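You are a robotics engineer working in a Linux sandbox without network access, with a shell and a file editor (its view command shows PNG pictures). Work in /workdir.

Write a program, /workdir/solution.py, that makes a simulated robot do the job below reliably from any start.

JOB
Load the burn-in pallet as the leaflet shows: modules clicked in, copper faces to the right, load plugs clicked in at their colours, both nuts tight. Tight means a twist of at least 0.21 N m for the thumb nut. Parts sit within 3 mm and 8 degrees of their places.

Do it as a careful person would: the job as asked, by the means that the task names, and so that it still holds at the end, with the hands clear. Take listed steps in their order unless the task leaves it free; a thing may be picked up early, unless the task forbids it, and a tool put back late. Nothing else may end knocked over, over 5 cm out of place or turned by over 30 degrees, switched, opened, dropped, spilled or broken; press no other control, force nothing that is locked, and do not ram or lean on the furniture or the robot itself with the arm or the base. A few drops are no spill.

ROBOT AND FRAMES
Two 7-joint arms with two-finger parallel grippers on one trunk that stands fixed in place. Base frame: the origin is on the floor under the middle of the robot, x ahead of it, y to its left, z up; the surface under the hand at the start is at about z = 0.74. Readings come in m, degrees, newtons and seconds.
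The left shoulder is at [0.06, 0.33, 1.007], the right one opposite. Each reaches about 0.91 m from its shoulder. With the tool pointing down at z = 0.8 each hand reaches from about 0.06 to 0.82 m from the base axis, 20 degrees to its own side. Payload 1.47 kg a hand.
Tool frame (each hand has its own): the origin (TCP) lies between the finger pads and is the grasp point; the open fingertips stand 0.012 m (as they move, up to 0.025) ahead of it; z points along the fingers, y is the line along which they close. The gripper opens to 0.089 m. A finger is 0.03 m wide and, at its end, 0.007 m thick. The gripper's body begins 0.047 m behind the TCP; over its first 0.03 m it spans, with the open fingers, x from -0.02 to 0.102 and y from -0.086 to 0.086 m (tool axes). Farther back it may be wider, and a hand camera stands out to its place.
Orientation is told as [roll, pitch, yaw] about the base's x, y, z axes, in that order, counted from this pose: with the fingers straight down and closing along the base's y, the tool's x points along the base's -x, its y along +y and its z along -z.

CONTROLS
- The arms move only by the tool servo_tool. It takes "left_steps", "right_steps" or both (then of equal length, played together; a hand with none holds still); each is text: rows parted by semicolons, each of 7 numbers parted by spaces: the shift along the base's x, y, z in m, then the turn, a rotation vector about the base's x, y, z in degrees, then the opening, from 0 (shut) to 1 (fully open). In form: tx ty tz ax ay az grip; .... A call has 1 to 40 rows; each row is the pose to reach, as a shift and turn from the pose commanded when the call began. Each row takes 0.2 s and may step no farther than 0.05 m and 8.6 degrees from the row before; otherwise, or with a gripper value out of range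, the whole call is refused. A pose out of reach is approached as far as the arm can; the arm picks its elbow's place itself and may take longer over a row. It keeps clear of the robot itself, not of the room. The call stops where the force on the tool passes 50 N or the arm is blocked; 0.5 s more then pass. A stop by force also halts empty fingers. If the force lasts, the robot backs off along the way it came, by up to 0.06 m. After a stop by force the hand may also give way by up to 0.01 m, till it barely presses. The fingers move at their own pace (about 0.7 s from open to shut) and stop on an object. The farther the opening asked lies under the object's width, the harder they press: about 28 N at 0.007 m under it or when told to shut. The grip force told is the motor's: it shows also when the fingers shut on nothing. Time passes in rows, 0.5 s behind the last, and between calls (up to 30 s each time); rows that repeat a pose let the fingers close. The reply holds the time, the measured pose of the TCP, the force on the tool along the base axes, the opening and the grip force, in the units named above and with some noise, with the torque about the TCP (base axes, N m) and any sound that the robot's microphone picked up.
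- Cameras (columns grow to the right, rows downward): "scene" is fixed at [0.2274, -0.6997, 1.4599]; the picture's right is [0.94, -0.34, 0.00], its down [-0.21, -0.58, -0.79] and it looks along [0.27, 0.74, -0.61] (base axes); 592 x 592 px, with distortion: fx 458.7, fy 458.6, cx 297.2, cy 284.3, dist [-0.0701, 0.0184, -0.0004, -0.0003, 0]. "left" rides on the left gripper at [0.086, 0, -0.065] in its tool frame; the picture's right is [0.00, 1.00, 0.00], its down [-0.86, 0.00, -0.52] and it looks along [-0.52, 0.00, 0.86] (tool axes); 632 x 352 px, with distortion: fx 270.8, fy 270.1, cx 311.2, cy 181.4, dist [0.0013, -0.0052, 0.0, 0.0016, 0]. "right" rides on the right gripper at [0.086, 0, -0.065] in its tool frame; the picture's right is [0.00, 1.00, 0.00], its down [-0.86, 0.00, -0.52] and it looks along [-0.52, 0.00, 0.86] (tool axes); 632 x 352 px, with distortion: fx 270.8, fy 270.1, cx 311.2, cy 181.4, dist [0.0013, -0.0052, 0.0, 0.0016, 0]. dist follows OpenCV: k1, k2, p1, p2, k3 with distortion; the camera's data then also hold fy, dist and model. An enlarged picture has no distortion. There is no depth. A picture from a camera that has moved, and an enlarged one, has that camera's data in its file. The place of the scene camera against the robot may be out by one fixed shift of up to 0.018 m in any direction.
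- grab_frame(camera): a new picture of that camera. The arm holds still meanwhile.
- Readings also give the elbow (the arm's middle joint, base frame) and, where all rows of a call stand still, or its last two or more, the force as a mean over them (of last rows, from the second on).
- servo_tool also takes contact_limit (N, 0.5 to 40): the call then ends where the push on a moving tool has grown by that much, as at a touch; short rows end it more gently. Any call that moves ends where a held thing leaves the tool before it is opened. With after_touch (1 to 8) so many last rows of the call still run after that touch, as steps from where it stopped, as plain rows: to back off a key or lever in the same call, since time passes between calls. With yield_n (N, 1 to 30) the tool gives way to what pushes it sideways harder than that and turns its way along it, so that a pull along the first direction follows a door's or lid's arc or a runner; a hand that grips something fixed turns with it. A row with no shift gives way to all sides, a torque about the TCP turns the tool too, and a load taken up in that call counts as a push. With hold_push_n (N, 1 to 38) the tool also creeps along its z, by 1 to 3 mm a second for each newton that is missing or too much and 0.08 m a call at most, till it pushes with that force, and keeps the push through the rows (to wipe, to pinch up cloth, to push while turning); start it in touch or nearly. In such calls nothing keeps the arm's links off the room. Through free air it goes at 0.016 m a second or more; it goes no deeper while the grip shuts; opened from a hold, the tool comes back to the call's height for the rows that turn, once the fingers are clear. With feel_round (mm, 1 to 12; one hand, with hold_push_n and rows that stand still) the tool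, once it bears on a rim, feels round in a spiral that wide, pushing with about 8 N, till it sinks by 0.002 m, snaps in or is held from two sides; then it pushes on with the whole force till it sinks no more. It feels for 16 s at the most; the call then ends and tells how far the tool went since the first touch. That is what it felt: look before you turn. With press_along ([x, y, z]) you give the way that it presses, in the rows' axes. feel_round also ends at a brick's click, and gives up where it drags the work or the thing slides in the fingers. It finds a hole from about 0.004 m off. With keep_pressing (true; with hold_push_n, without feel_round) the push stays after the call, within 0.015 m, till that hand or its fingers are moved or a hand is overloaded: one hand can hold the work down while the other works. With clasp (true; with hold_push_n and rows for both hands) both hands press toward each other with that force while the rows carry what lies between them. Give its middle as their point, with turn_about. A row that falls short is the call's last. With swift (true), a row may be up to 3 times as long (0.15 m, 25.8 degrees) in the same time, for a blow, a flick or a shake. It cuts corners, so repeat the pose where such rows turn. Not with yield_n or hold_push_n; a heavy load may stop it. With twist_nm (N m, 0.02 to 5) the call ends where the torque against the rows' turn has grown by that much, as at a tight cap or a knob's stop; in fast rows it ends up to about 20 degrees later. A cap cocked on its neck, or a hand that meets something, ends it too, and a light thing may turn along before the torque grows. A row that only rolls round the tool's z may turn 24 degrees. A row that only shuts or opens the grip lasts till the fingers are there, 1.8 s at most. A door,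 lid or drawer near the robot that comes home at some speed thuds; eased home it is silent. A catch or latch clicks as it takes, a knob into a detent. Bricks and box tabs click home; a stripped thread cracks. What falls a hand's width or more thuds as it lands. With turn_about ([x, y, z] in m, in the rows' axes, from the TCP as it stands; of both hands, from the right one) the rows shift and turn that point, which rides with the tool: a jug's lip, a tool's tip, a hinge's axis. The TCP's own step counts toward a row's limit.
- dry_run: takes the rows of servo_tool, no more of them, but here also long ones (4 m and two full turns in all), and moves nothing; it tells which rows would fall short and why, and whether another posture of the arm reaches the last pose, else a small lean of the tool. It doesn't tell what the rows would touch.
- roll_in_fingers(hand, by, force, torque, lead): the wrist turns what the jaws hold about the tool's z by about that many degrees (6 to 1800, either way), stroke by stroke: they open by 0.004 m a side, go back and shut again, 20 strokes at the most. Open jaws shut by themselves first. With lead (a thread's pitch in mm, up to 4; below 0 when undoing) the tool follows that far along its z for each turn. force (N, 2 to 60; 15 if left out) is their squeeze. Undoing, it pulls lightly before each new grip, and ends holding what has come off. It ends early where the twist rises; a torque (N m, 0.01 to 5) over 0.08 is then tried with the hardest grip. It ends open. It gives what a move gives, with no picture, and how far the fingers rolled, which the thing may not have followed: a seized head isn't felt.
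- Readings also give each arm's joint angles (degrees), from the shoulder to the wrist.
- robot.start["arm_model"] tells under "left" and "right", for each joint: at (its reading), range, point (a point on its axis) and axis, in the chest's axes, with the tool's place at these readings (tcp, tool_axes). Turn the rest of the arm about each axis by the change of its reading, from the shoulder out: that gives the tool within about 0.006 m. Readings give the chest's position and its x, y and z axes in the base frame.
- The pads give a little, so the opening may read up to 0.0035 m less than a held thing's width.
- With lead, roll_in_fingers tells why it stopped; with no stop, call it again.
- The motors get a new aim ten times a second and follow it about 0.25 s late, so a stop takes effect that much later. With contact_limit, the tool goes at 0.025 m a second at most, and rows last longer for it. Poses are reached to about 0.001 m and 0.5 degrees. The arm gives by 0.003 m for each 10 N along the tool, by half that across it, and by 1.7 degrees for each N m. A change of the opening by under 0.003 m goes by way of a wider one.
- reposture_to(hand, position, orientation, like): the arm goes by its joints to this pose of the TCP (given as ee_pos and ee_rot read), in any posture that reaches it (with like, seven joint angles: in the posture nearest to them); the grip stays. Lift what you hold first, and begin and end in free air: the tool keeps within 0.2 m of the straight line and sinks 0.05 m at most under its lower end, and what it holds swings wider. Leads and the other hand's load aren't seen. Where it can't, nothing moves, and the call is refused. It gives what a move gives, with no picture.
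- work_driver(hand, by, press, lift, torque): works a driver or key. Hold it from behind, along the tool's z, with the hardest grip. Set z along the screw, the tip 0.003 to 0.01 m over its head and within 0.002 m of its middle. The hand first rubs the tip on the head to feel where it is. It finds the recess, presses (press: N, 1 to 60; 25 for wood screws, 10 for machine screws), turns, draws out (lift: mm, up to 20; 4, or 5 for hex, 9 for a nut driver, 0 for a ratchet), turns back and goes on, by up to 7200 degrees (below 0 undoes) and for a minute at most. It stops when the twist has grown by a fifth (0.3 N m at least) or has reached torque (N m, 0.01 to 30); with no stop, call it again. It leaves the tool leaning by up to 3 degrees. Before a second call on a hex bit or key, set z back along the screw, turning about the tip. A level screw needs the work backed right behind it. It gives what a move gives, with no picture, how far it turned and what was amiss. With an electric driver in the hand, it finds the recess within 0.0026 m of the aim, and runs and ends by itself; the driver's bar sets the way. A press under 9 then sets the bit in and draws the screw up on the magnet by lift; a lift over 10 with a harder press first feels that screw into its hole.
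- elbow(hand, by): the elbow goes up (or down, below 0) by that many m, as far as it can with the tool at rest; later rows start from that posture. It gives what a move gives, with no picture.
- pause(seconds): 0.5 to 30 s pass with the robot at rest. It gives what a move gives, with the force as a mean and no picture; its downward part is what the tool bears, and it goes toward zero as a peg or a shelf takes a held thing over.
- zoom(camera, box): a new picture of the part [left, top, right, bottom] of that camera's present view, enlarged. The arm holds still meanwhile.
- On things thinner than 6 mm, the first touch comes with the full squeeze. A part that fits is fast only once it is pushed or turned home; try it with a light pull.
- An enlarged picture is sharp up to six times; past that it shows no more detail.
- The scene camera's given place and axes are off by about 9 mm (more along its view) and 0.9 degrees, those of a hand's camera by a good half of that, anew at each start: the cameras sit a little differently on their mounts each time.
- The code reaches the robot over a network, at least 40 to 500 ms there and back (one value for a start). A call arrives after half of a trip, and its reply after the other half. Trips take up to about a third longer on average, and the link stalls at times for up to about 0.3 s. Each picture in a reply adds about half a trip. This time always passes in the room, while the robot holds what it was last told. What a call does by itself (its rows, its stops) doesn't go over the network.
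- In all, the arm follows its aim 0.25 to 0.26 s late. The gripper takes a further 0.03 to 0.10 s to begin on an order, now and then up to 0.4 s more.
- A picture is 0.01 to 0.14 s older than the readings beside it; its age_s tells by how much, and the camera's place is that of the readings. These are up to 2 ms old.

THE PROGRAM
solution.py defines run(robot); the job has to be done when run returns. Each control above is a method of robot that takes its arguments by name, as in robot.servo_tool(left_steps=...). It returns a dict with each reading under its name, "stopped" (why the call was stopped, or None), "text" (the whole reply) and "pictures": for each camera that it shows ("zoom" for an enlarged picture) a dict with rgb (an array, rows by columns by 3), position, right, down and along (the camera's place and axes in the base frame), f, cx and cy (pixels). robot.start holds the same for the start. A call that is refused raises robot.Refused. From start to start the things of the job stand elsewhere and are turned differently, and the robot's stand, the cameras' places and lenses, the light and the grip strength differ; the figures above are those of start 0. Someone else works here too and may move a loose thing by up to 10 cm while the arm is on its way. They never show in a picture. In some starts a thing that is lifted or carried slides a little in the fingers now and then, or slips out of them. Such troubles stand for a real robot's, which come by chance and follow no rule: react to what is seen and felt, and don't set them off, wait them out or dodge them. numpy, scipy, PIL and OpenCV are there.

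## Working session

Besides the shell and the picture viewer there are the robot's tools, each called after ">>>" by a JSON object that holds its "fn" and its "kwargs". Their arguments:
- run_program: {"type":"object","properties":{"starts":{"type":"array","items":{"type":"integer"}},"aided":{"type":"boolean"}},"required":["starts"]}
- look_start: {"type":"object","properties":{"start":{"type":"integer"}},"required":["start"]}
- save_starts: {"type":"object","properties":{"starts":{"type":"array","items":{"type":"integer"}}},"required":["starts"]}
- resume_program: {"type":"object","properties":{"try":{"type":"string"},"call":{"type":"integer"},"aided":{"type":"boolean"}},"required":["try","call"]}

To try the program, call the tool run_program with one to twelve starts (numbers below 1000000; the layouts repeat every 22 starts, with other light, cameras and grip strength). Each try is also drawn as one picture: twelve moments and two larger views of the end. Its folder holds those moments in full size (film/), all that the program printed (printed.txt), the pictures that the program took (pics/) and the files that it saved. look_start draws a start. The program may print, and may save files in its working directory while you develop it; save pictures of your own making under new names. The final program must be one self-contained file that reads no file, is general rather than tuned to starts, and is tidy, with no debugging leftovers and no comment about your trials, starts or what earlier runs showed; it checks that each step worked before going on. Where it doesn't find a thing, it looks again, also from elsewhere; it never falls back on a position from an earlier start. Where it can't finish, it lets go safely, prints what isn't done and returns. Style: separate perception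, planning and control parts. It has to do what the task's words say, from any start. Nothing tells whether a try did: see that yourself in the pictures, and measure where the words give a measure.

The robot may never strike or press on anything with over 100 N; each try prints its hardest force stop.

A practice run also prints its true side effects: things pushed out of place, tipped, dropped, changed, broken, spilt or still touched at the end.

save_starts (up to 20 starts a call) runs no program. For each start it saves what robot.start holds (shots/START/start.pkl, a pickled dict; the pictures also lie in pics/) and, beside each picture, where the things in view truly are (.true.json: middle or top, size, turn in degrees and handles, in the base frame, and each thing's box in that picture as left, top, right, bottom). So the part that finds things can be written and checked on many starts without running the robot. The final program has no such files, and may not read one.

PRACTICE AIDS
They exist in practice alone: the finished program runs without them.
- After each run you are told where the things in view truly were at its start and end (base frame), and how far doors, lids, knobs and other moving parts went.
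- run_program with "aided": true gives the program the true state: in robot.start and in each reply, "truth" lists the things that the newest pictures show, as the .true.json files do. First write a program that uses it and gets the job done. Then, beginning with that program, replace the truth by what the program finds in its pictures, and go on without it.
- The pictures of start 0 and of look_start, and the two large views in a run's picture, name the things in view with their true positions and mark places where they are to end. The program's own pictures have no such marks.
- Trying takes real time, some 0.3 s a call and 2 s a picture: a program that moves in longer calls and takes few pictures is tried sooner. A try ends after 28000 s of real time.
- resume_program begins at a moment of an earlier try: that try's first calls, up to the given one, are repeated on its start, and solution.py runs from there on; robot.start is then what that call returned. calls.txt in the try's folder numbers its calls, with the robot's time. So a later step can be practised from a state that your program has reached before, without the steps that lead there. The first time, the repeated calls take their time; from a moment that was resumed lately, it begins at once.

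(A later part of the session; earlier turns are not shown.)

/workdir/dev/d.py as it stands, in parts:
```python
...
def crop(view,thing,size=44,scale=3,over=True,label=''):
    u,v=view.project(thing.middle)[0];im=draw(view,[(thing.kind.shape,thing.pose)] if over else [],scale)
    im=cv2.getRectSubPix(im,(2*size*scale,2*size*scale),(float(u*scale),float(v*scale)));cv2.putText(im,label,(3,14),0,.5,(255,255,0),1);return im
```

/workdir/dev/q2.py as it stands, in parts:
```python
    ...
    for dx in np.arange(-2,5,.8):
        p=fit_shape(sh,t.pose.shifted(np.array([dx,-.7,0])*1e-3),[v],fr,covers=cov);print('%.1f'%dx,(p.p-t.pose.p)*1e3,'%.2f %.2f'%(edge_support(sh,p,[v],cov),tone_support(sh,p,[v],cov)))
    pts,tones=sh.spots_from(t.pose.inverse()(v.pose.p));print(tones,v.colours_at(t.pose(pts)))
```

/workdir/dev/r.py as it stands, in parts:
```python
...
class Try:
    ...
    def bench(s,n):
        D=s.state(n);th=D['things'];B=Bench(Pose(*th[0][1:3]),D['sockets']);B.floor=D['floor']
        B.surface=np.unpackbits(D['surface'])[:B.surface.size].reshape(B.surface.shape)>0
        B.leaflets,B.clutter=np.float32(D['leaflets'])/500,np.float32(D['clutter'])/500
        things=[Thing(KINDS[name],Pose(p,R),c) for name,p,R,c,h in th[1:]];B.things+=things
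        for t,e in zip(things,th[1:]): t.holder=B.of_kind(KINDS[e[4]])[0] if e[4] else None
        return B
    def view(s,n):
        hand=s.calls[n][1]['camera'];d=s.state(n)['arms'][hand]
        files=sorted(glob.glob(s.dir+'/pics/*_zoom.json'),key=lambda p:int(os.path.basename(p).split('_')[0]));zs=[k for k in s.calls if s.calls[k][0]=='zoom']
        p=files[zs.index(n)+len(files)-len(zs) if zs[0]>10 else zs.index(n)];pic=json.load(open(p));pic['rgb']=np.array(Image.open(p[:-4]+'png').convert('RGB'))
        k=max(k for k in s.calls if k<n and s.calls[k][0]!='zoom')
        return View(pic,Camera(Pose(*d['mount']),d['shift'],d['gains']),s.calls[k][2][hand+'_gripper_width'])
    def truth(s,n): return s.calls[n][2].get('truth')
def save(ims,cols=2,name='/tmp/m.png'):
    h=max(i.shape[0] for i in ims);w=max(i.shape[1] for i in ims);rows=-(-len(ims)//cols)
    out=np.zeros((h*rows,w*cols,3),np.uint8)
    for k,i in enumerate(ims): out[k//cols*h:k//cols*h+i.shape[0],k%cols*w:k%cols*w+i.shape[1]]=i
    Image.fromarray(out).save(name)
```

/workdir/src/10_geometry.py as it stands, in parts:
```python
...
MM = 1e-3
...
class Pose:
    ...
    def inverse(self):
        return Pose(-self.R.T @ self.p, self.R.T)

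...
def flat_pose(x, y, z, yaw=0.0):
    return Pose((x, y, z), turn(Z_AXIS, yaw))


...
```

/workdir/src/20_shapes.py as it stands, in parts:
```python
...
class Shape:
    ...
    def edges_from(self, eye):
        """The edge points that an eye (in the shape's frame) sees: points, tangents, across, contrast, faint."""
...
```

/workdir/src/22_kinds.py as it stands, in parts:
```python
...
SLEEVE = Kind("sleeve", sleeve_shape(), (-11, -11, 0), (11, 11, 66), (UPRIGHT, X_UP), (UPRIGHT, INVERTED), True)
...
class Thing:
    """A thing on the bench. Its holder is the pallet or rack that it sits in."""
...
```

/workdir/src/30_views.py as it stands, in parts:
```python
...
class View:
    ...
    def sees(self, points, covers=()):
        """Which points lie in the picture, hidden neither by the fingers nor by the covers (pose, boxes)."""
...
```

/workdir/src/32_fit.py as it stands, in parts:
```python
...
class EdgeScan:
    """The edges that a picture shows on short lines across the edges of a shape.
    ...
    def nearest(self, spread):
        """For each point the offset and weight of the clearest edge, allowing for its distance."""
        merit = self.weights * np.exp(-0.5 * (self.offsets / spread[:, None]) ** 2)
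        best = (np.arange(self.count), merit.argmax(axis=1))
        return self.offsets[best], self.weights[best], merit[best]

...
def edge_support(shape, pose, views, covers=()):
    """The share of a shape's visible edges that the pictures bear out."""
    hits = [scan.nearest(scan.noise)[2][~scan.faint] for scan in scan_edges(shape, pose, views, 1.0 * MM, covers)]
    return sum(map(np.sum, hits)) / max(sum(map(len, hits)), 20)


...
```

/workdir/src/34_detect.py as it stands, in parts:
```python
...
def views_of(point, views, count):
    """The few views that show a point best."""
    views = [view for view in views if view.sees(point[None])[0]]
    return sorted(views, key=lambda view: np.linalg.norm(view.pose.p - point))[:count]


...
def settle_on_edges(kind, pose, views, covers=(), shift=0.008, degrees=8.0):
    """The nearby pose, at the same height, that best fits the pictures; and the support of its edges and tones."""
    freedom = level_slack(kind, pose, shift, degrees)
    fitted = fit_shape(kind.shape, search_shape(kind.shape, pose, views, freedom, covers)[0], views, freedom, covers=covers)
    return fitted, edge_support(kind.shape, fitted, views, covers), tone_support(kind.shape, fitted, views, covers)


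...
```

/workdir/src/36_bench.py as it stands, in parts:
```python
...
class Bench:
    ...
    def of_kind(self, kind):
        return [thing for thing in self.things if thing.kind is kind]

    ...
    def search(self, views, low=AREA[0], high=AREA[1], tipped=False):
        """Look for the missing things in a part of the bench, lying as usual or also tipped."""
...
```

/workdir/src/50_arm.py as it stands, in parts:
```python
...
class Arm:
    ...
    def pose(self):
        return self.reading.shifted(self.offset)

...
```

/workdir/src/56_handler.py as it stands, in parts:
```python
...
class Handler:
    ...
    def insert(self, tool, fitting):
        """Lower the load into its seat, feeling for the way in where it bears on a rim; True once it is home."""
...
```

View /workdir/runs/017_start2/film.png

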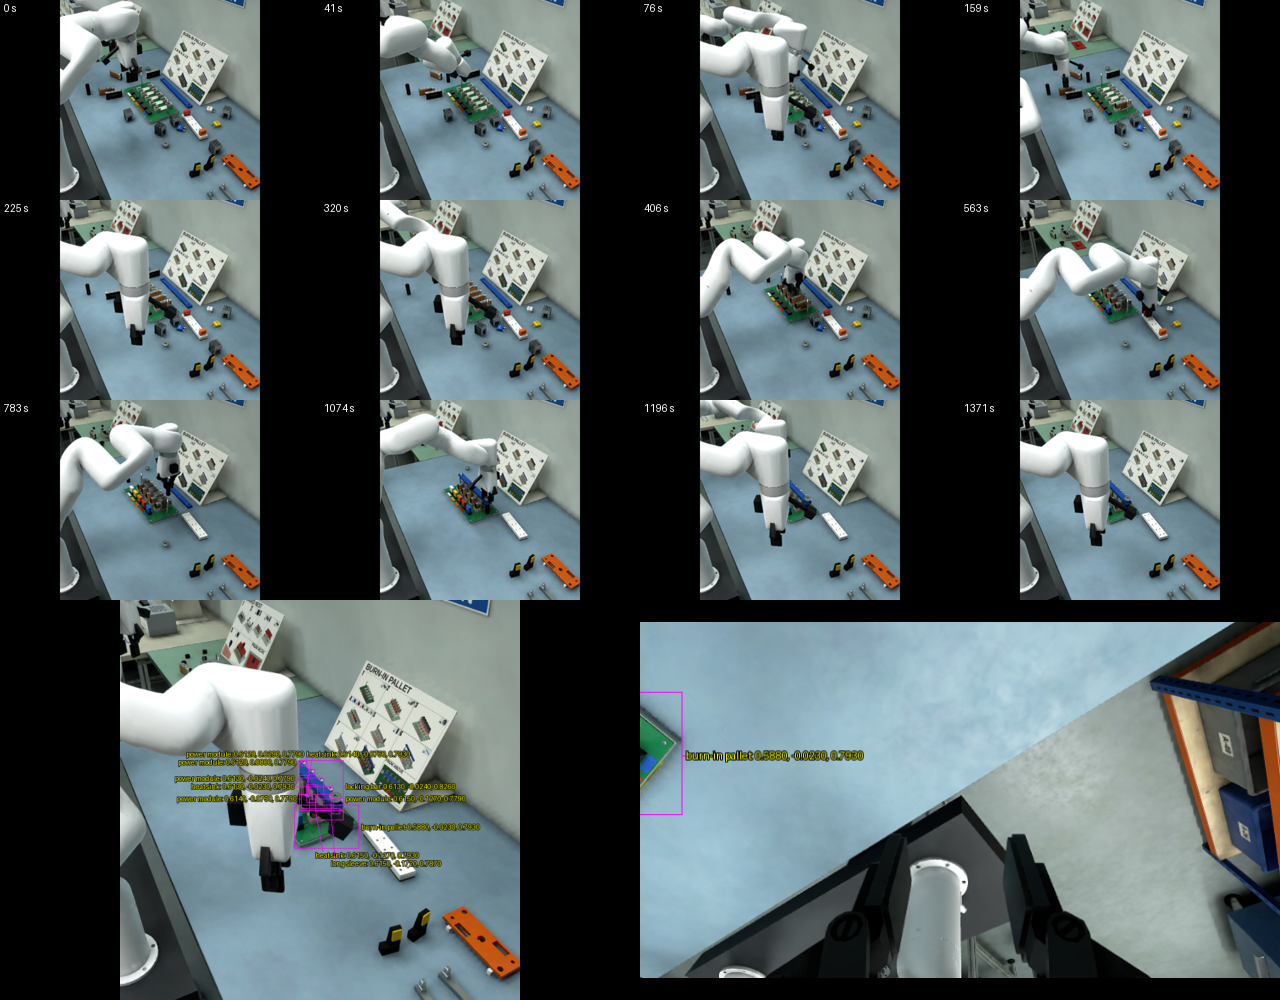

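```bash
cd /workdir; sed -n 54,118p runs/017_start4/log.txt | cut -c1-220; grep -h look_at_load runs/017_start*/log.txt | grep truth | awk '{$1="";$2="";print}' | cut -c1-90 | awk 'NR%3==0' | head -50
```

```text
== ADVANCE power module call 46 t 89 real 250 cpu 51
  = plan_next 104 cpu2.4
> run power module@P(651.5 419.9 739.4 y-51.1 t0.0) Carry(fit left w20 c2.6 Stop(P(645.8 415.2 782.8 y-141.1 t20.0) o36 L0) Stop(P(600.0 1.5 800.8 y178.6 t20.0) o30 L0)) 104
> take_hold power module@P(651.5 419.9 739.4 y-51.1 t0.0) Carry(fit left w20 c2.6 Stop(P(645.8 415.2 782.8 y-141.1 t20.0) o36 L0) Stop(P(600.0 1.5 800.8 y178.6 t20.0) o30 L0))
  #47 126s servo l n24  [646.  414.5 890.7] [-0.3, 19.9, -141.1] F [-0.7 -0.6 -0.1] w36.0 q [-28  19  25 111 -32  37  56] 
  #48 129s servo l n14 contact=3.0 [646.4 415.2 829.4] [0.2, 20.0, -141.1] F [-0.2 -0.7  0.3] w36.0 q [-25  26  20 113 -39  30  62] 
  #49 zoom l
  = confirm power module True views 1 match 0.65 d[-0.2 -0.6  0. ] r[ 0.  0. -0.] truth-est [-0.3 -0.2  0.6] yaw -51.0 tilt 0 cpu0.1
  #50 133s servo l n12 contact=3.0 [646.  414.1 782.1] [0.2, 20.0, -141.1] F [-0.1 -0.2 -0.9] w36.0 q  
  #51 134s servo l n2  [645.9 414.1 782.2] [0.2, 20.0, -141.1] F [0.1 0.  0.1] w19.8 q  
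  #52 zoom l
  = squared_by_pads actual d[-0.2 -0.6 -0.5] r[ 0.1 -0.1  0.1] kept d[-0.2  0.  -0.5] r[ 0.  -0.1  0. ] cpu0.0
  #53 136s servo l n4  [645.4 414.  801.8] [0.2, 20.0, -141.1] F [ 0.8  0.2 -1.1] w19.8 q  
> fit Stop(P(600.0 1.5 800.8 y178.6 t20.0) o30 L0) 104
  #54 140s servo l n15  [604.9   1.8 904.1] [0.0, 20.3, 178.7] F [ 0.1  0.9 -1. ] w19.8 q [  0  30  39  99 -42  46  59] 
  #55 144s servo l n12 contact=3.0 [598.9   1.1 849.5] [0.0, 20.2, 178.7] F [ 0.3  0.2 -0.9] w19.8 q  
  #56 zoom l
  = look_at_load power module truth-est [ 1.1 -0.1  0.4] yaw -91.0 tilt 0 cpu0.0
  = follow_pallet True d[-0.3  0.   0. ] r[ 0.  0. -0.] sup 0.85 n 717
  #57 148s servo l n19 contact=3.0 [599.8   1.  812.4] [0.0, 20.2, 178.7] F [-1.1  0.  -0.8] w19.8 q [  5  37  31 102 -51  36  67] ["stopped in row 13 (left hand): the force on the tool changed by as much as was asked; t
  #58 151s servo l n3 hold_pu=20 feel_ro=4 [599.5   0.5 800.1] [-0.2, 20.7, 178.6] F [-3.2  1.1  6.8] w19.8 q  ['the left tool went since the first touch: [-0.0001, 0.0, -0.0097]', 'heard: snap', 'stopped in row 3 (left 
  = insert True off [ 0.6 -0.5 -0.2] clicks 1 cpu0.0
  #59 152s servo l n2  [599.5   0.4 800.1] [-0.2, 20.7, 178.6] F [-0.1  0.1  0.2] w30.0 q  
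  #60 156s servo l n12  [600.1  -0.  879. ] [-0.2, 20.7, 178.6] F [-0.9  0.6  0.2] w30.0 q  
  #61 zoom l
  = shows power module True views 1 match 0.83 d[ 0.2 -0.5  0. ] r[0.  0.  0.1] truth-est [-0.2 -0.8  0.6] yaw -91.0 tilt 0 cpu0.0
== ADVANCE power module call 61 t 156 real 332 cpu 54
  = plan_next 52 cpu0.3
> run power module@P(552.0 469.9 739.4 y-130.5 t0.0) Carry(fit left w20 c0.3 Stop(P(552.0 469.9 779.9 y139.5 t0.0) o36 L0) Stop(P(608.3 53.3 797.9 y178.6 t0.0) o36 L0)) 52
> take_hold power module@P(552.0 469.9 739.4 y-130.5 t0.0) Carry(fit left w20 c0.3 Stop(P(552.0 469.9 779.9 y139.5 t0.0) o36 L0) Stop(P(608.3 53.3 797.9 y178.6 t0.0) o36 L0))
  #62 160s servo l n14  [552.  469.1 888.8] [-0.1, -0.1, 139.3] F [ 0.9 -1.4  0.4] w36.2 q [-57  17  44 114 -15  54 -45] 
  #63 164s servo l n14 contact=3.0 [552.8 469.8 824. ] [-0.1, -0.1, 139.4] F [0.1 0.1 0.5] w36.2 q [-53  24  39 117 -21  45 -41] 
  #64 zoom l
  = confirm power module True views 1 match 0.64 d[-0.7  0.   0. ] r[ 0.   0.  -0.2] truth-est [ 0.6 -0.9  0.6] yaw -130.0 tilt 0 cpu0.4
  #65 168s servo l n12 contact=3.0 [552.  468.6 780.5] [-0.1, -0.1, 139.4] F [ 0.3 -0.1 -1. ] w36.2 q  
  #66 169s servo l n2  [551.7 468.7 780.4] [-0.1, -0.1, 139.4] F [-0.1 -0.1 -0.1] w19.9 q  
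  #67 zoom l
  = squared_by_pads actual d[-0.9 -0.4  0.7] r[-0.2  0.1  0.2] kept d[-0.9  0.   0.7] r[0.  0.1 0. ] cpu0.0
  #68 171s servo l n4  [550.6 470.1 801. ] [-0.2, 0.0, 139.4] F [0.5 0.8 0.4] w19.9 q  
> fit Stop(P(608.3 53.3 797.9 y178.6 t0.0) o36 L0) 52
  #69 175s servo l n15  [583.4 200.2 898.1] [-0.2, 0.1, 163.6] F [-1.  -1.6  0.3] w0.2 q [-26  22  45 106 -19  58  10] ['stopped in row 12 (left hand): the held thing left the tool; the commanded pose is now the measured
!! MISHAP the power module slipped out of the fingers [582.5 200.8 878.1]
> free_hand 
> refresh [582.5 200.8 878.1]
> look_round [582.5 200.8 878.1]
  #70 177s servo l n8  [543.4 216.1 920.7] [0.0, 31.0, 166.2] F [-1.  -0.2  0.4] w0.2 q  
  #71 zoom l
  #72 181s servo l n7  [480.5 227.3 888.1] [-0.1, 56.8, 166.1] F [-0.8 -0.4  0.2] w0.2 q  
  #73 182s servo l n2 contact=3.0 [479.3 225.7 885.8] [-0.1, 56.8, 166.1] F [ 0.3 -0.4  0.3] w0.2 q  
  #74 zoom l
  #75 188s servo l n25  [593.  294.1 885.9] [3.6, 51.0, 88.1] F [-0.7  0.1  0.4] w0.2 q [ -16   77   10   26 -142  -95   70] ['left hand out of reach, approached as far as the arm can: row 22 (row 22: joint 6 at its end 
> park 
  #76 194s servo l n26  [ 396.3  464.9 1002.6] [-8.2, -14.8, -67.0] F [-0.5  0.   0.4] w0.2 q [ -57   17   33   95 -175  -78  -94] 
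  #77 197s servo l n13  [ 318.7  534.3 1050.7] [1.5, -2.4, -131.9] F [ 0.  -0.3  0.1] w0.2 q [   7    3  -49  101 -175  -78 -174] ['left hand out of reach, approached as far as the arm can: row 11 (row 11: joint 5, 7 at 
  #78 203s repos l n1  [ 300.5  549.6 1060.1] [0.0, -0.1, -144.9] F [-0.1  0.2 -0.4] w0.2 q [-43 -29   0 129   0  80  -7] 
> park 
  #79 209s servo l n28  [608.1 304.9 887.1] [0.0, 57.0, 76.1] F [0.8 0.  0.7] w0.2 q [ -26   42   14   82   38   88 -130] 
  #80 211s servo l n2 contact=3.0 [608.4 304.9 885.4] [0.1, 57.0, 76.3] F [ 0.2  0.9 -0.6] w0.2 q  
  #81 zoom l
  = follow_pallet True d[ 0.6 -0.6  0. ] r[ 0.   0.  -0.2] sup 0.81 n 3207
  = confirm sleeve True views 2 match 0.84 d[-0.1  0.3  0. ] r[0. 0. 0.] truth-est [-0.7 -0.7  0.6] yaw 175.0 tilt 0 cpu0.1
  = confirm heat sink True views 2 match 0.80 d[0.7 0.2 0. ] r[0.  0.  0.7] truth-est [-0.8 -0.6  0.6] yaw -146.0 tilt 0 cpu0.1
  = confirm power module True views 3 match 0.74 d[ 0.2 -0.   0. ] r[ 0.   0.  -0.1] truth-est [-0.6 -0.8  0.6] yaw -6.0 tilt 0 cpu0.1
  = search missing ['power module', 'load plug', 'thumb nut'] found plug:0.53 plug:0.47 plug:0.36 plug:0.34 plug:0.34 plug:0.33 plug:0.31 dule:0.30 dule:0.30 plug:0.30 cpu3.6
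== ADVANCE power module call 81 t 211 real 407 cpu 60
  power module truth-est [0.8 0.4 0.5] yaw -91.0 tilt 0 cpu0.0
  heat sink truth-est [ 0.4 -0.4 0.2] yaw 89.0 tilt 0 cpu0.0
  heat sink truth-est [-0. -0. 0.7] yaw -91.0 tilt 0 cpu0.0
  yellow load plug truth-est [0.4 0.2 1.4] yaw 89.0 tilt 1 cpu0.0
  power module truth-est [-0.7 0.2 0.8] yaw 157.0 tilt 0 cpu0.0
  power module truth-est [ 0. 0.4 -0.3] yaw 157.0 tilt 0 cpu0.0
  heat sink truth-est [-0.5 0.1 -0. ] yaw 157.0 tilt 0 cpu0.0
  heat sink truth-est [ 0.5 -0.2 0.6] yaw 157.0 tilt 0 cpu0.0
  sleeve truth-est [-0.3 -0.6 1.1] yaw 81.0 tilt 0 cpu0.0
  power module truth-est [ 0.3 -0.4 0.7] yaw -89.0 tilt 0 cpu0.0
  power module truth-est [0.5 0.3 0.2] yaw -89.0 tilt 0 cpu0.0
  heat sink truth-est [ 0.3 -0.4 0.6] yaw 91.0 tilt 0 cpu0.0
  heat sink truth-est [0.4 0.3 0.7] yaw 150.0 tilt 0 cpu0.0
  yellow load plug truth-est [-0.1 0.1 0.5] yaw 91.0 tilt 1 cpu0.0
  sleeve truth-est [0.6 0.8 0.7] yaw 76.0 tilt 0 cpu0.0
  power module truth-est [ 0.3 -0.3 0.3] yaw -93.0 tilt 0 cpu0.0
  power module truth-est [ 0.2 -0.1 0.2] yaw -93.0 tilt 0 cpu0.0
  heat sink truth-est [ 0.8 -0.1 0.6] yaw -93.0 tilt 0 cpu0.0
  heat sink truth-est [-0.2 -0.3 1. ] yaw -94.0 tilt 0 cpu0.0
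  white load plug truth-est [ 0.5 -0.5 -0.3] yaw 87.0 tilt 1 cpu0.0
  locking bar truth-est [ 0.1 0.1 -0.2] yaw -93.0 tilt 0 cpu0.0
  power module truth-est [-0.3 -0.7 -5.9] yaw -92.0 tilt 1 cpu0.0
  power module truth-est [0.6 0.3 0.4] yaw -92.0 tilt 0 cpu0.0
  power module truth-est [0.8 0.4 0.7] yaw -91.0 tilt 0 cpu0.0
  heat sink truth-est [-0.1 0.5 0.7] yaw -91.0 tilt 1 cpu0.0
  heat sink truth-est [-0.1 0.2 0.3] yaw -91.0 tilt 0 cpu0.0
  yellow load plug truth-est [ 0.2 0. -0.4] yaw -1.0 tilt 90 cpu0.0
  sleeve truth-est [-0.2 0.3 0.4] yaw -90.0 tilt 0 cpu0.0
  locking bar truth-est [-0.2 -0. 0.5] yaw -92.0 tilt 0 cpu0.0
```

```bash
cd /workdir; grep -n look_at_load runs/017_start4/log.txt | cut -c1-120;  grep -h look_at_load runs/017_start[01235]/log.txt | grep truth | python3 -c "
import sys,re,numpy as np
for l in sys.stdin:
    v=np.array(re.search(r'\[(.*?)\]',l).group(1).split(),float)
    if np.abs(v).max()>1.5: print(l.strip())
"; python3 - <<'E'
import sys; sys.path.insert(0,'/workdir/dev')
from r import *
T=Try('017_start4')
print(T.calls[69][2]['text'])
for n in (71,81): print([t for t in T.truth(n) if 'module' in t['name']])
save([T.view(n).rgb for n in (67,71,74,81)])
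E
```

```text
71:  = look_at_load power module truth-est [ 1.1 -0.1  0.4] yaw -91.0 tilt 0 cpu0.0
136:  = look_at_load power module truth-est [-0.3 -0.1  1.1] yaw -92.0 tilt 0 cpu0.0
163:  = look_at_load power module truth-est [-0.3 -0.7 -5.9] yaw -92.0 tilt 1 cpu0.0
176:  = look_at_load power module truth-est [-1.  -0.2 -4.8] yaw -91.0 tilt 1 cpu0.0
189:  = look_at_load power module truth-est [-1.1 -0.3 -3.6] yaw -92.0 tilt 1 cpu0.0
239:  = look_at_load power module truth-est [0.6 0.3 0.4] yaw -92.0 tilt 0 cpu0.0
= look_at_load blue load plug truth-est [ -31.8 -113.3  -61. ] yaw -160.0 tilt 90 cpu0.0
= look_at_load blue load plug truth-est [  12.2 -117.   -60.5] yaw -2.0 tilt 90 cpu0.0
time_s: 174.6
left_ee_pos: [0.5834, 0.2002, 0.8981]
left_ee_rot: [-0.2, 0.1, 163.6]
left_force: [-1.0, -1.6, 0.3]
left_ft_torque: [0.14, 0.01, 0.0]
left_gripper_width: 0.0002
left_grip_force: 21.3
left_joint angles: [-26.0, 22.9, 45.0, 106.5, -19.1, 58.2, 10.7]
left_elbow: [0.2124, 0.3622, 1.2615]
right_ee_pos: [0.2998, -0.55, 1.0584]
right_ee_rot: [-0.2, -0.1, 145.1]
right_force: [0.6, -0.1, -0.8]
right_ft_torque: [0.01, -0.01, 0.0]
right_gripper_width: 0.0
right_grip_force: 22.9
right_joint angles: [-43.5, -30.0, 0.7, 129.7, 0.5, 80.3, -8.1]
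right_elbow: [-0.0159, -0.2574, 1.2889]
left joints allow a turn about the tool's z of: [210.0, -170.0]
chest position: [-0.0001, -0.0005, 1.0071]
chest axes: [[1.0, -0.0002, 0.0001], [0.0002, 1.0, 0.0005], [-0.0001, -0.0005, 1.0]]
stopped in row 12 (left hand): the held thing left the tool; the commanded pose is now the measured one
[{'name': 'power module', 'centre': [0.422, 0.271, 0.761], 'size': [0.02, 0.09, 0.042], 'yaw': -123.0, 'tilt': 0, 'foot_top_z': [0.74, 0.782]}, {'name': 'power module', 'centre': [0.427, 0.391, 0.761], 'size': [0.02, 0.09, 0.042], 'yaw': 110.0, 'tilt': 0, 'foot_top_z': [0.74, 0.782]}, {'name': 'power module', 'centre': [0.49, 0.293, 0.757], 'size': [0.02, 0.09, 0.042], 'yaw': 93.0, 'tilt': 67, 'foot_top_z': [0.74, 0.775]}, {'name': 'power module', 'centre': [0.71, 0.286, 0.761], 'size': [0.02, 0.09, 0.042], 'yaw': -6.0, 'tilt': 0, 'foot_top_z': [0.74, 0.782]}, {'name': 'power module', 'centre': [0.607, -0.001, 0.779], 'size': [0.02, 0.09, 0.042], 'yaw': -92.0, 'tilt': 0, 'foot_top_z': [0.758, 0.8]}]
[{'name': 'power module', 'centre': [0.422, 0.271, 0.761], 'size': [0.02, 0.09, 0.042], 'yaw': -123.0, 'tilt': 0, 'foot_top_z': [0.74, 0.782]}, {'name': 'power module', 'centre': [0.427, 0.391, 0.761], 'size': [0.02, 0.09, 0.042], 'yaw': 110.0, 'tilt': 0, 'foot_top_z': [0.74, 0.782]}, {'name': 'power module', 'centre': [0.49, 0.293, 0.757], 'size': [0.02, 0.09, 0.042], 'yaw': 93.0, 'tilt': 67, 'foot_top_z': [0.74, 0.775]}, {'name': 'power module', 'centre': [0.71, 0.286, 0.761], 'size': [0.02, 0.09, 0.042], 'yaw': -6.0, 'tilt': 0, 'foot_top_z': [0.74, 0.782]}, {'name': 'power module', 'centre': [0.607, -0.001, 0.779], 'size': [0.02, 0.09, 0.042], 'yaw': -92.0, 'tilt': 0, 'foot_top_z': [0.758, 0.8]}]
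```

View /tmp/m.png

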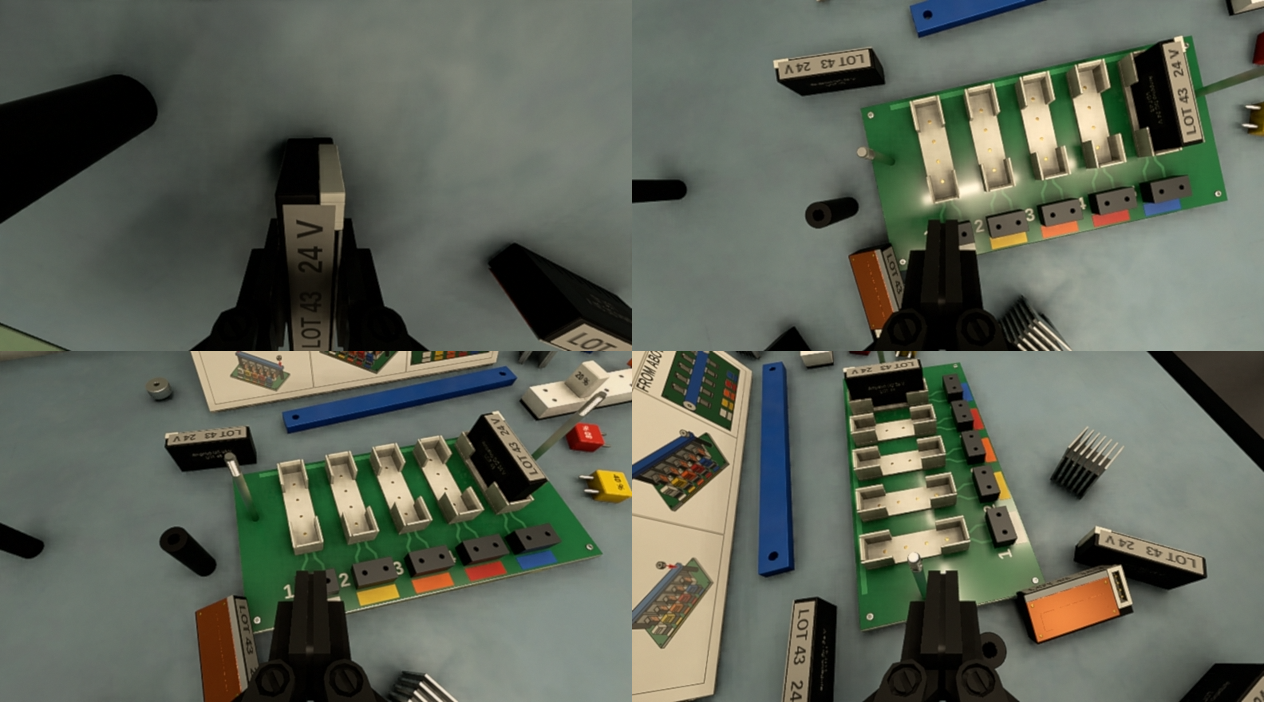

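```bash
cd /workdir; for s in 0 1; do sed -n 53p runs/017_start$s/log.txt; done; sed -n 158,205p runs/017_start4/log.txt | cut -c1-200; cat > dev/q4.py <<'E'
from r import *
ims=[]
for name,spots in (('017_start0',((.604,.51),(.767,.259),(.53,-.401),(.6,-.398))),('017_start1',((.67,.374),(.728,.434),(.6,-.5495)))):
    T=Try(name);B=T.bench(46);V=[T.view(n) for n in T.calls if n<=46 and T.calls[n][0]=='zoom'][:12]
    for x,y in spots:
        t=Thing(SLEEVE,flat_pose(x,y,B.floor));near=views_of(t.middle,V,4)
        t.pose,e,c=settle_on_edges(SLEEVE,t.pose,near,shift=.004)
        print(name,x,y,len(near),t.pose.p,'%.2f %.2f'%(e,c),['%.2f'%edge_support(SLEEVE.shape,t.pose,[v]) for v in near])
        ims+=[crop(v,t,50,2) for v in near]+[np.zeros((200,200,3),np.uint8)]*(4-len(near))
save(ims,8)
E
python3 dev/q4.py
```

```text
  = search missing [] found rack:0.93*  bar:0.92*  nut:0.84* sink:0.84* dule:0.83* sink:0.81* sink:0.80*  nut:0.78* dule:0.77* sink:0.76* dule:0.74* dule:0.73* plug:0.73* sink:0.72* dule:0.71* plug:0.69* eeve:0.63* plug:0.58* plug:0.56* eeve:0.51* rack:0.49 eeve:0.47 rack:0.46 eeve:0.45 plug:0.39 plug:0.38  nut:0.38 plug:0.37 dule:0.36 plug:0.34 rack:0.32 cpu37.6
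  = search missing [] found  bar:0.89*  nut:0.86* dule:0.76* dule:0.71* plug:0.71* sink:0.69* dule:0.68* dule:0.68* sink:0.68* sink:0.67* sink:0.67* dule:0.66*  nut:0.66* sink:0.63* eeve:0.59* rack:0.58* eeve:0.54* eeve:0.53 eeve:0.49 plug:0.42 plug:0.40 plug:0.37 plug:0.35 plug:0.32 cpu36.4
> fit Stop(P(609.9 104.5 797.9 y-1.6 t0.0) o36 L0) 0
  #105 276s servo l n24  [568.9 170.2 899.7] [-0.3, -0.1, 44.9] F [ 0.7 -0.2 -1. ] w19.8 q [  31   16  -15  108    5   55 -121] 
  #106 278s servo l n7  [610.  103.8 900.2] [-0.1, 0.0, -1.7] F [ 0.1  0.  -0.3] w19.8 q  
  #107 282s servo l n15 contact=3.0 [610.2 102.6 832.3] [-0.1, 0.0, -1.6] F [-0.5 -0.3 -1.9] w19.8 q [  27   32   -6   95    4   52 -161] 
  #108 zoom l
  = look_at_load power module truth-est [-0.3 -0.7 -5.9] yaw -92.0 tilt 1 cpu0.0
  = follow_pallet True d[ 0.7 -0.1  0. ] r[0. 0. 0.] sup 0.78 n 598
  #109 285s servo l n16 contact=3.0 [610.3 104.2 814. ] [-0.1, 0.0, -1.6] F [ 1.  -0.8  0.1] w19.8 q [  27   33   -5   96    4   50 -162] ["stopped in row 9 (left hand): the force on the tool changed 
  #110 293s servo l n3 hold_pu=20 feel_ro=4 [610.9 104.  803.5] [-0.2, 0.5, -2.2] F [-1.4 -0.   6.7] w19.8 q  ['the left tool went since the first touch: [0.0004, 0.0003, -0.0059]', 'heard: snap', 'st
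  #111 294s servo l n5 contact=3.0 [610.9 104.  803.5] [-0.2, 0.5, -2.2] F [-1.2  0.   0.5] w19.8 q  ["stopped in row 3 (left hand): the force on the tool changed by as much as was asked; the commande
  #112 311s servo l n3 hold_pu=20 feel_ro=4 [610.1 104.4 803. ] [-0.2, -1.9, -1.8] F [ 0.1 -0.1  7.2] w19.8 q  ['the left tool went since the first touch: [-0.0009, 0.0004, -0.0005]']
  #113 312s servo l n1  [610.1 104.3 803. ] [0.0, -1.9, -1.8] F [ 8.2 -2.   0.5] w19.8 q  
  #114 314s servo l n5 contact=3.0 [610.2 104.3 803. ] [0.0, -1.9, -1.8] F [-0.3  0.1 -0.9] w19.8 q  ["stopped in row 3 (left hand): the force on the tool changed by as much as was asked; the commande
  = insert False off [-0.2 -0.6  5.1] clicks 3 cpu0.1
  #115 316s servo l n6  [609.  103.9 832.3] [0.0, -1.9, -1.8] F [-0.3  0.2 -0.6] w19.8 q  ['heard: pop']
  #116 318s servo l n5  [609.7 105.3 901.6] [-0.1, -0.2, -1.4] F [ 0.2 -0.5 -1.1] w19.8 q  
  #117 321s servo l n15 contact=3.0 [611.9 103.6 832.1] [-0.1, -0.2, -1.4] F [-0.5 -0.2 -0.5] w19.8 q [  22   32    0   95    0   52 -159] 
  #118 zoom l
  = look_at_load power module truth-est [-1.  -0.2 -4.8] yaw -91.0 tilt 1 cpu0.0
  = follow_pallet True d[-0.   0.3  0. ] r[ 0.  0. -0.] sup 0.78 n 594
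  #119 325s servo l n16 contact=3.0 [611.5 104.5 813. ] [-0.1, -0.2, -1.4] F [-0.1 -0.5 -1.8] w19.8 q [  23   33   -2   96    1   49 -160] ["stopped in row 9 (left hand): the force on the tool changed
  #120 328s servo l n3 hold_pu=20 feel_ro=4 [610.8 103.5 803. ] [0.2, -0.6, -1.4] F [-2.3  0.4  6.1] w19.8 q  ['the left tool went since the first touch: [-0.0004, -0.0004, -0.0054]', 'heard: snap', '
  #121 330s servo l n5 contact=3.0 [610.9 103.5 803.1] [0.2, -0.5, -1.4] F [0.6 0.2 0.3] w19.8 q  ["stopped in row 3 (left hand): the force on the tool changed by as much as was asked; the commanded p
  #122 347s servo l n3 hold_pu=20 feel_ro=4 [611.4 103.9 802.1] [0.0, 1.0, -1.4] F [ 0.1 -0.   7.2] w19.8 q  ['the left tool went since the first touch: [0.0003, 0.0006, -0.001]']
  #123 348s servo l n1  [611.2 104.1 802.4] [0.0, 0.7, -1.2] F [10.  -3.4 -3. ] w19.8 q  
  #124 350s servo l n5 contact=3.0 [611.2 104.1 802.5] [0.1, 0.6, -1.2] F [ 1.1  0.6 -0.3] w19.8 q  ["stopped in row 4 (left hand): the force on the tool changed by as much as was asked; the commanded
  = insert False off [0.3 0.5 4.6] clicks 4 cpu0.1
  #125 352s servo l n6  [611.2 103.6 833.9] [0.1, 0.6, -1.1] F [ 0.2  0.6 -2. ] w19.8 q  ['heard: pop']
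  #126 354s servo l n5  [612.3 105.2 899.3] [0.1, 0.6, -1.6] F [-0.1 -0.3 -0.6] w19.8 q  
  #127 358s servo l n15 contact=3.0 [610.6 104.8 831. ] [0.1, 0.6, -1.6] F [ 0.4 -1.2 -0.5] w19.8 q [  20   32    2   94   -1   53 -158] 
  #128 zoom l
  = look_at_load power module truth-est [-1.1 -0.3 -3.6] yaw -92.0 tilt 1 cpu0.0
  = follow_pallet True d[-0.2 -0.1  0. ] r[ 0.  0. -0.] sup 0.80 n 599
  #129 361s servo l n16 contact=3.0 [610.8 104.3 810.4] [-0.2, 0.1, -1.6] F [ 2.   0.8 -4.1] w19.8 q [  21   34    0   96    0   49 -159] ["stopped in row 11 (left hand): the force on the tool changed
  #130 366s servo l n3 hold_pu=20 feel_ro=4 [611.8 103.6 801.5] [-0.1, 1.5, -1.7] F [-2.1  0.3  7.4] w19.8 q  ['the left tool went since the first touch: [0.0009, -0.0002, -0.006]', 'heard: snap', 'st
  = insert True off [0.6 1.3 3.6] clicks 5 cpu0.0
  #131 367s servo l n2  [611.8 103.6 801.6] [-0.1, 1.5, -1.7] F [-0.1  0.1  0.2] w36.1 q  
  #132 369s servo l n7  [612.  104.5 842. ] [-0.1, 1.5, -1.7] F [ 0.2 -0.4 -0.1] w36.3 q  
  #133 zoom l
  = shows power module True views 1 match 0.73 d[-0.1 -0.5  0. ] r[ 0.  0. -0.] truth-est [-0.3 -0.1  0.6] yaw -92.0 tilt 0 cpu0.1
== ADVANCE power module call 133 t 369 real 702 cpu 63
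  = plan_next -52 cpu39.8
> free_hand 
> refresh [422.4 272.  760.4]
> look_round [422.4 272.  760.4]
  #134 406s servo l n27  [400.4 264.4 913.9] [-7.1, 27.6, 155.8] F [-0.3 -0.2 -0.5] w0.0 q [ 10 -38   0 171  -2  19  -9] 
  #135 407s servo l n3  [383.3 277.3 918.4] [0.0, 30.6, 170.9] F [ 0.4 -1.1 -0.4] w0.0 q  
  #136 zoom l
017_start0 0.604 0.51 3 [0.6042 0.5097 0.7397] 0.61 0.78 ['0.56', '0.65', '0.58']
017_start0 0.767 0.259 4 [0.767  0.2586 0.7397] 0.63 1.00 ['0.67', '0.62', '0.62', '0.63']
017_start0 0.53 -0.401 3 [ 0.5295 -0.4048  0.7397] 0.54 0.93 ['0.44', '0.35', '0.74']
017_start0 0.6 -0.398 3 [ 0.6003 -0.3992  0.7397] 0.53 0.86 ['0.41', '0.72', '0.36']
017_start1 0.67 0.374 4 [0.6699 0.3735 0.7398] 0.59 1.00 ['0.68', '0.62', '0.55', '0.53']
017_start1 0.728 0.434 4 [0.7285 0.4339 0.7398] 0.56 0.95 ['0.86', '0.57', '0.53', '0.51']
017_start1 0.6 -0.5495 2 [ 0.6003 -0.5495  0.7398] 0.62 0.88 ['0.73', '0.51']
```

View /tmp/m.png

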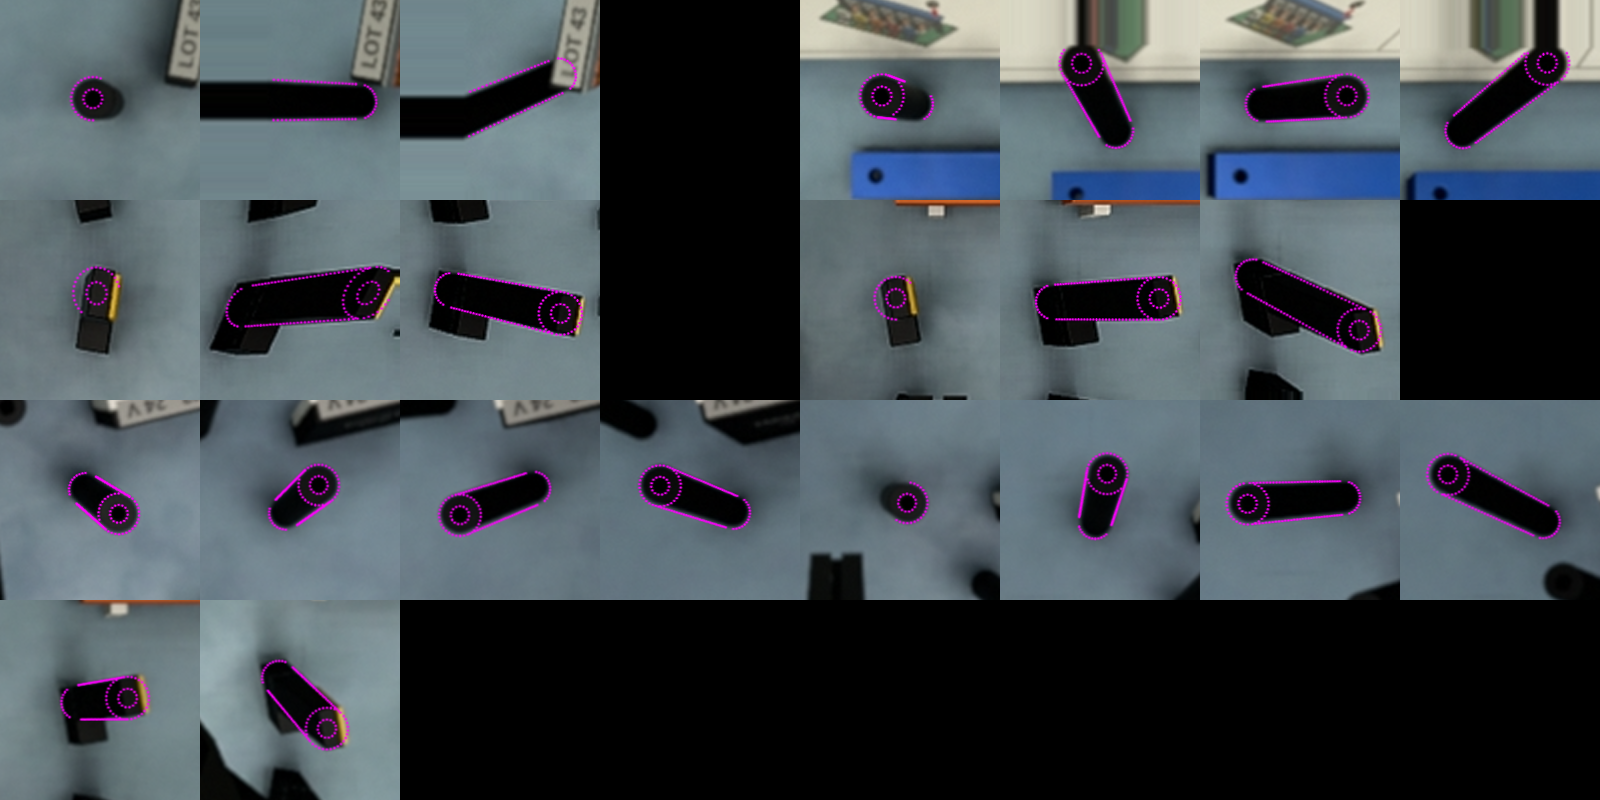

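```bash
cd /workdir; cat > dev/q5.py <<'E'
from r import *
for s in range(6):
    T=Try('017_start%d'%s);B=T.bench(46);V=[T.view(n) for n in T.calls if n<=46 and T.calls[n][0]=='zoom'][:12]
    print(s,{t['name']:t['size'] for t in T.truth(46)})
    for t in B.of_kind(SLEEVE):
        for v in views_of(t.middle,V,3):
            sc=EdgeScan(SLEEVE.shape,t.pose,v,2*MM,());o,w,m=sc.nearest(sc.noise*2)
            pts,tang,ac,con,faint=SLEEVE.shape.edges_from(t.pose.inverse()(v.pose.p));seen=v.sees(t.pose(pts));con=con[seen];z=pts[seen,2]
            groups={'rod':(con==1)&~sc.faint,'toprim':(con==0)&~sc.faint&(z>.06),'botrim':(con==0)&~sc.faint&(z<.06)}
            print('  ',t.pose.p[:2],'px %.2f'%(sc.pixel.mean()*1e3),' '.join('%s n%d off %.2f w %.2f'%(k,g.sum(),np.median(o[g])*1e3,np.mean(w[g])) for k,g in groups.items() if g.any()))
E
python3 dev/q5.py
```

```text
0 {'burn-in pallet': [0.34, 0.17, 0.106], 'locking bar': [0.33, 0.028, 0.012], 'heat sink': [0.038, 0.041, 0.054], 'long sleeve': [0.022, 0.022, 0.066], 'power module': [0.02, 0.09, 0.042], 'white load plug': [0.032, 0.016, 0.042], 'yellow load plug': [0.032, 0.016, 0.042]}
   [0.767  0.2586] px 1.04 rod n32 off -0.52 w 0.98 toprim n18 off -0.36 w 0.99 botrim n9 off -1.07 w 0.99
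   [0.767  0.2586] px 1.06 rod n64 off -0.63 w 0.99 toprim n9 off -0.74 w 0.99 botrim n13 off -0.54 w 0.99
   [0.767  0.2586] px 1.04 rod n64 off -0.72 w 0.99 toprim n17 off -0.64 w 0.99 botrim n13 off -0.55 w 0.98
   [ 0.5294 -0.4048] px 0.90 toprim n21 off 0.17 w 0.81
   [ 0.5294 -0.4048] px 0.92 rod n64 off 0.81 w 0.91 toprim n11 off 0.47 w 0.99 botrim n14 off 0.50 w 0.71
   [ 0.5294 -0.4048] px 1.02 rod n64 off -0.22 w 0.91 toprim n18 off 0.22 w 0.99 botrim n14 off 1.08 w 0.86
1 {'burn-in pallet': [0.34, 0.17, 0.106], 'locking bar': [0.33, 0.028, 0.012], 'heat sink': [0.038, 0.041, 0.054], 'long sleeve': [0.022, 0.022, 0.066], 'power module': [0.02, 0.09, 0.042], 'white load plug': [0.032, 0.016, 0.042], 'yellow load plug': [0.032, 0.016, 0.042]}
   [0.6699 0.3735] px 1.15 rod n64 off -0.74 w 0.99 toprim n18 off -0.77 w 0.99 botrim n11 off -0.45 w 0.97
   [0.6699 0.3735] px 1.15 rod n64 off -0.75 w 0.98 toprim n18 off -0.60 w 0.99 botrim n11 off -1.08 w 0.99
   [0.6699 0.3735] px 1.09 rod n64 off -0.81 w 0.99 toprim n18 off -0.76 w 0.99 botrim n13 off -0.80 w 0.98
   [ 0.6003 -0.5495] px 1.09 rod n64 off -0.22 w 0.95 toprim n17 off -0.39 w 0.98 botrim n11 off 0.97 w 0.98
   [ 0.6003 -0.5495] px 1.09 rod n64 off 0.38 w 0.90 toprim n17 off -0.53 w 0.98 botrim n13 off 0.56 w 0.98
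2 {'burn-in pallet': [0.34, 0.17, 0.106], 'locking bar': [0.33, 0.028, 0.012], 'heat sink': [0.038, 0.041, 0.054], 'long sleeve': [0.022, 0.022, 0.066], 'power module': [0.02, 0.09, 0.042], 'white load plug': [0.032, 0.016, 0.042], 'yellow load plug': [0.032, 0.016, 0.042]}
   [0.566  0.2279] px 1.08 toprim n19 off -0.02 w 0.99 botrim n4 off -0.66 w 0.99
   [0.566  0.2279] px 0.94 rod n50 off -0.19 w 0.99 toprim n11 off -0.30 w 0.99 botrim n9 off -0.24 w 0.99
   [0.566  0.2279] px 1.09 rod n64 off -0.42 w 1.00 toprim n17 off -0.14 w 1.00 botrim n13 off -0.48 w 0.99
   [0.3124 0.2104] px 1.23 rod n64 off -0.47 w 1.00 toprim n17 off -0.44 w 1.00 botrim n15 off -0.24 w 0.99
   [0.3124 0.2104] px 1.20 rod n64 off -0.31 w 1.00 toprim n17 off -0.37 w 1.00 botrim n14 off -0.08 w 1.00
3 {'burn-in pallet': [0.34, 0.17, 0.106], 'locking bar': [0.33, 0.028, 0.012], 'heat sink': [0.038, 0.041, 0.054], 'long sleeve': [0.022, 0.022, 0.066], 'power module': [0.02, 0.09, 0.042], 'white load plug': [0.032, 0.016, 0.042], 'yellow load plug': [0.032, 0.016, 0.042]}
   [0.6109 0.5512] px 1.05 rod n16 off -0.29 w 0.99 toprim n19 off -0.26 w 0.99 botrim n7 off -0.90 w 0.99
   [0.6109 0.5512] px 1.10 rod n48 off -0.31 w 0.99 toprim n17 off -0.54 w 0.99 botrim n12 off -0.62 w 0.99
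   [0.3454 0.431 ] px 1.24 rod n64 off -0.62 w 1.00 toprim n18 off -0.66 w 1.00 botrim n12 off -0.66 w 0.99
   [0.3454 0.431 ] px 1.15 rod n64 off -0.65 w 1.00 toprim n18 off -0.76 w 1.00 botrim n14 off -0.57 w 0.99
4 {'burn-in pallet': [0.34, 0.17, 0.106], 'locking bar': [0.33, 0.028, 0.012], 'heat sink': [0.038, 0.041, 0.054], 'long sleeve': [0.022, 0.022, 0.066], 'power module': [0.02, 0.09, 0.042], 'white load plug': [0.032, 0.016, 0.042], 'yellow load plug': [0.032, 0.016, 0.042]}
   [0.5808 0.3124] px 1.09 rod n64 off -0.48 w 0.99 toprim n18 off -0.41 w 0.99 botrim n11 off -0.56 w 0.99
   [0.5808 0.3124] px 1.07 rod n64 off -0.43 w 0.99 toprim n18 off -0.33 w 0.98 botrim n12 off -0.50 w 0.99
   [0.5808 0.3124] px 0.94 rod n32 off -0.19 w 0.99 toprim n2 off -0.17 w 0.99 botrim n12 off -0.14 w 0.99
   [0.6422 0.4853] px 1.01 toprim n19 off -0.44 w 0.99
   [0.6422 0.4853] px 1.02 rod n64 off -0.55 w 0.99 toprim n18 off -0.58 w 0.99 botrim n14 off -0.28 w 0.98
   [0.6422 0.4853] px 1.04 rod n64 off -0.47 w 0.99 toprim n7 off -0.62 w 0.99 botrim n15 off -0.14 w 0.99
5 {'burn-in pallet': [0.34, 0.17, 0.106], 'locking bar': [0.33, 0.028, 0.012], 'heat sink': [0.038, 0.041, 0.054], 'long sleeve': [0.022, 0.022, 0.066], 'power module': [0.02, 0.09, 0.042], 'white load plug': [0.032, 0.016, 0.042], 'yellow load plug': [0.032, 0.016, 0.042]}
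   [0.7751 0.2879] px 1.10 rod n64 off -0.21 w 0.99 toprim n17 off -0.21 w 0.99 botrim n11 off -0.43 w 1.00
   [0.7751 0.2879] px 1.07 rod n64 off -0.22 w 1.00 toprim n18 off -0.19 w 1.00 botrim n12 off -0.17 w 0.99
   [0.7751 0.2879] px 1.12 rod n58 off -0.49 w 0.99 toprim n1 off -0.56 w 1.00 botrim n13 off -0.15 w 0.99
   [0.4282 0.2612] px 1.13 rod n64 off -0.21 w 1.00 toprim n18 off -0.33 w 1.00 botrim n11 off -0.26 w 1.00
   [0.4282 0.2612] px 1.07 rod n64 off -0.29 w 1.00 toprim n18 off -0.23 w 1.00 botrim n13 off -0.19 w 0.99
   [0.4282 0.2612] px 1.04 rod n64 off -0.28 w 1.00 toprim n17 off -0.32 w 1.00 botrim n14 off -0.02 w 0.99
```

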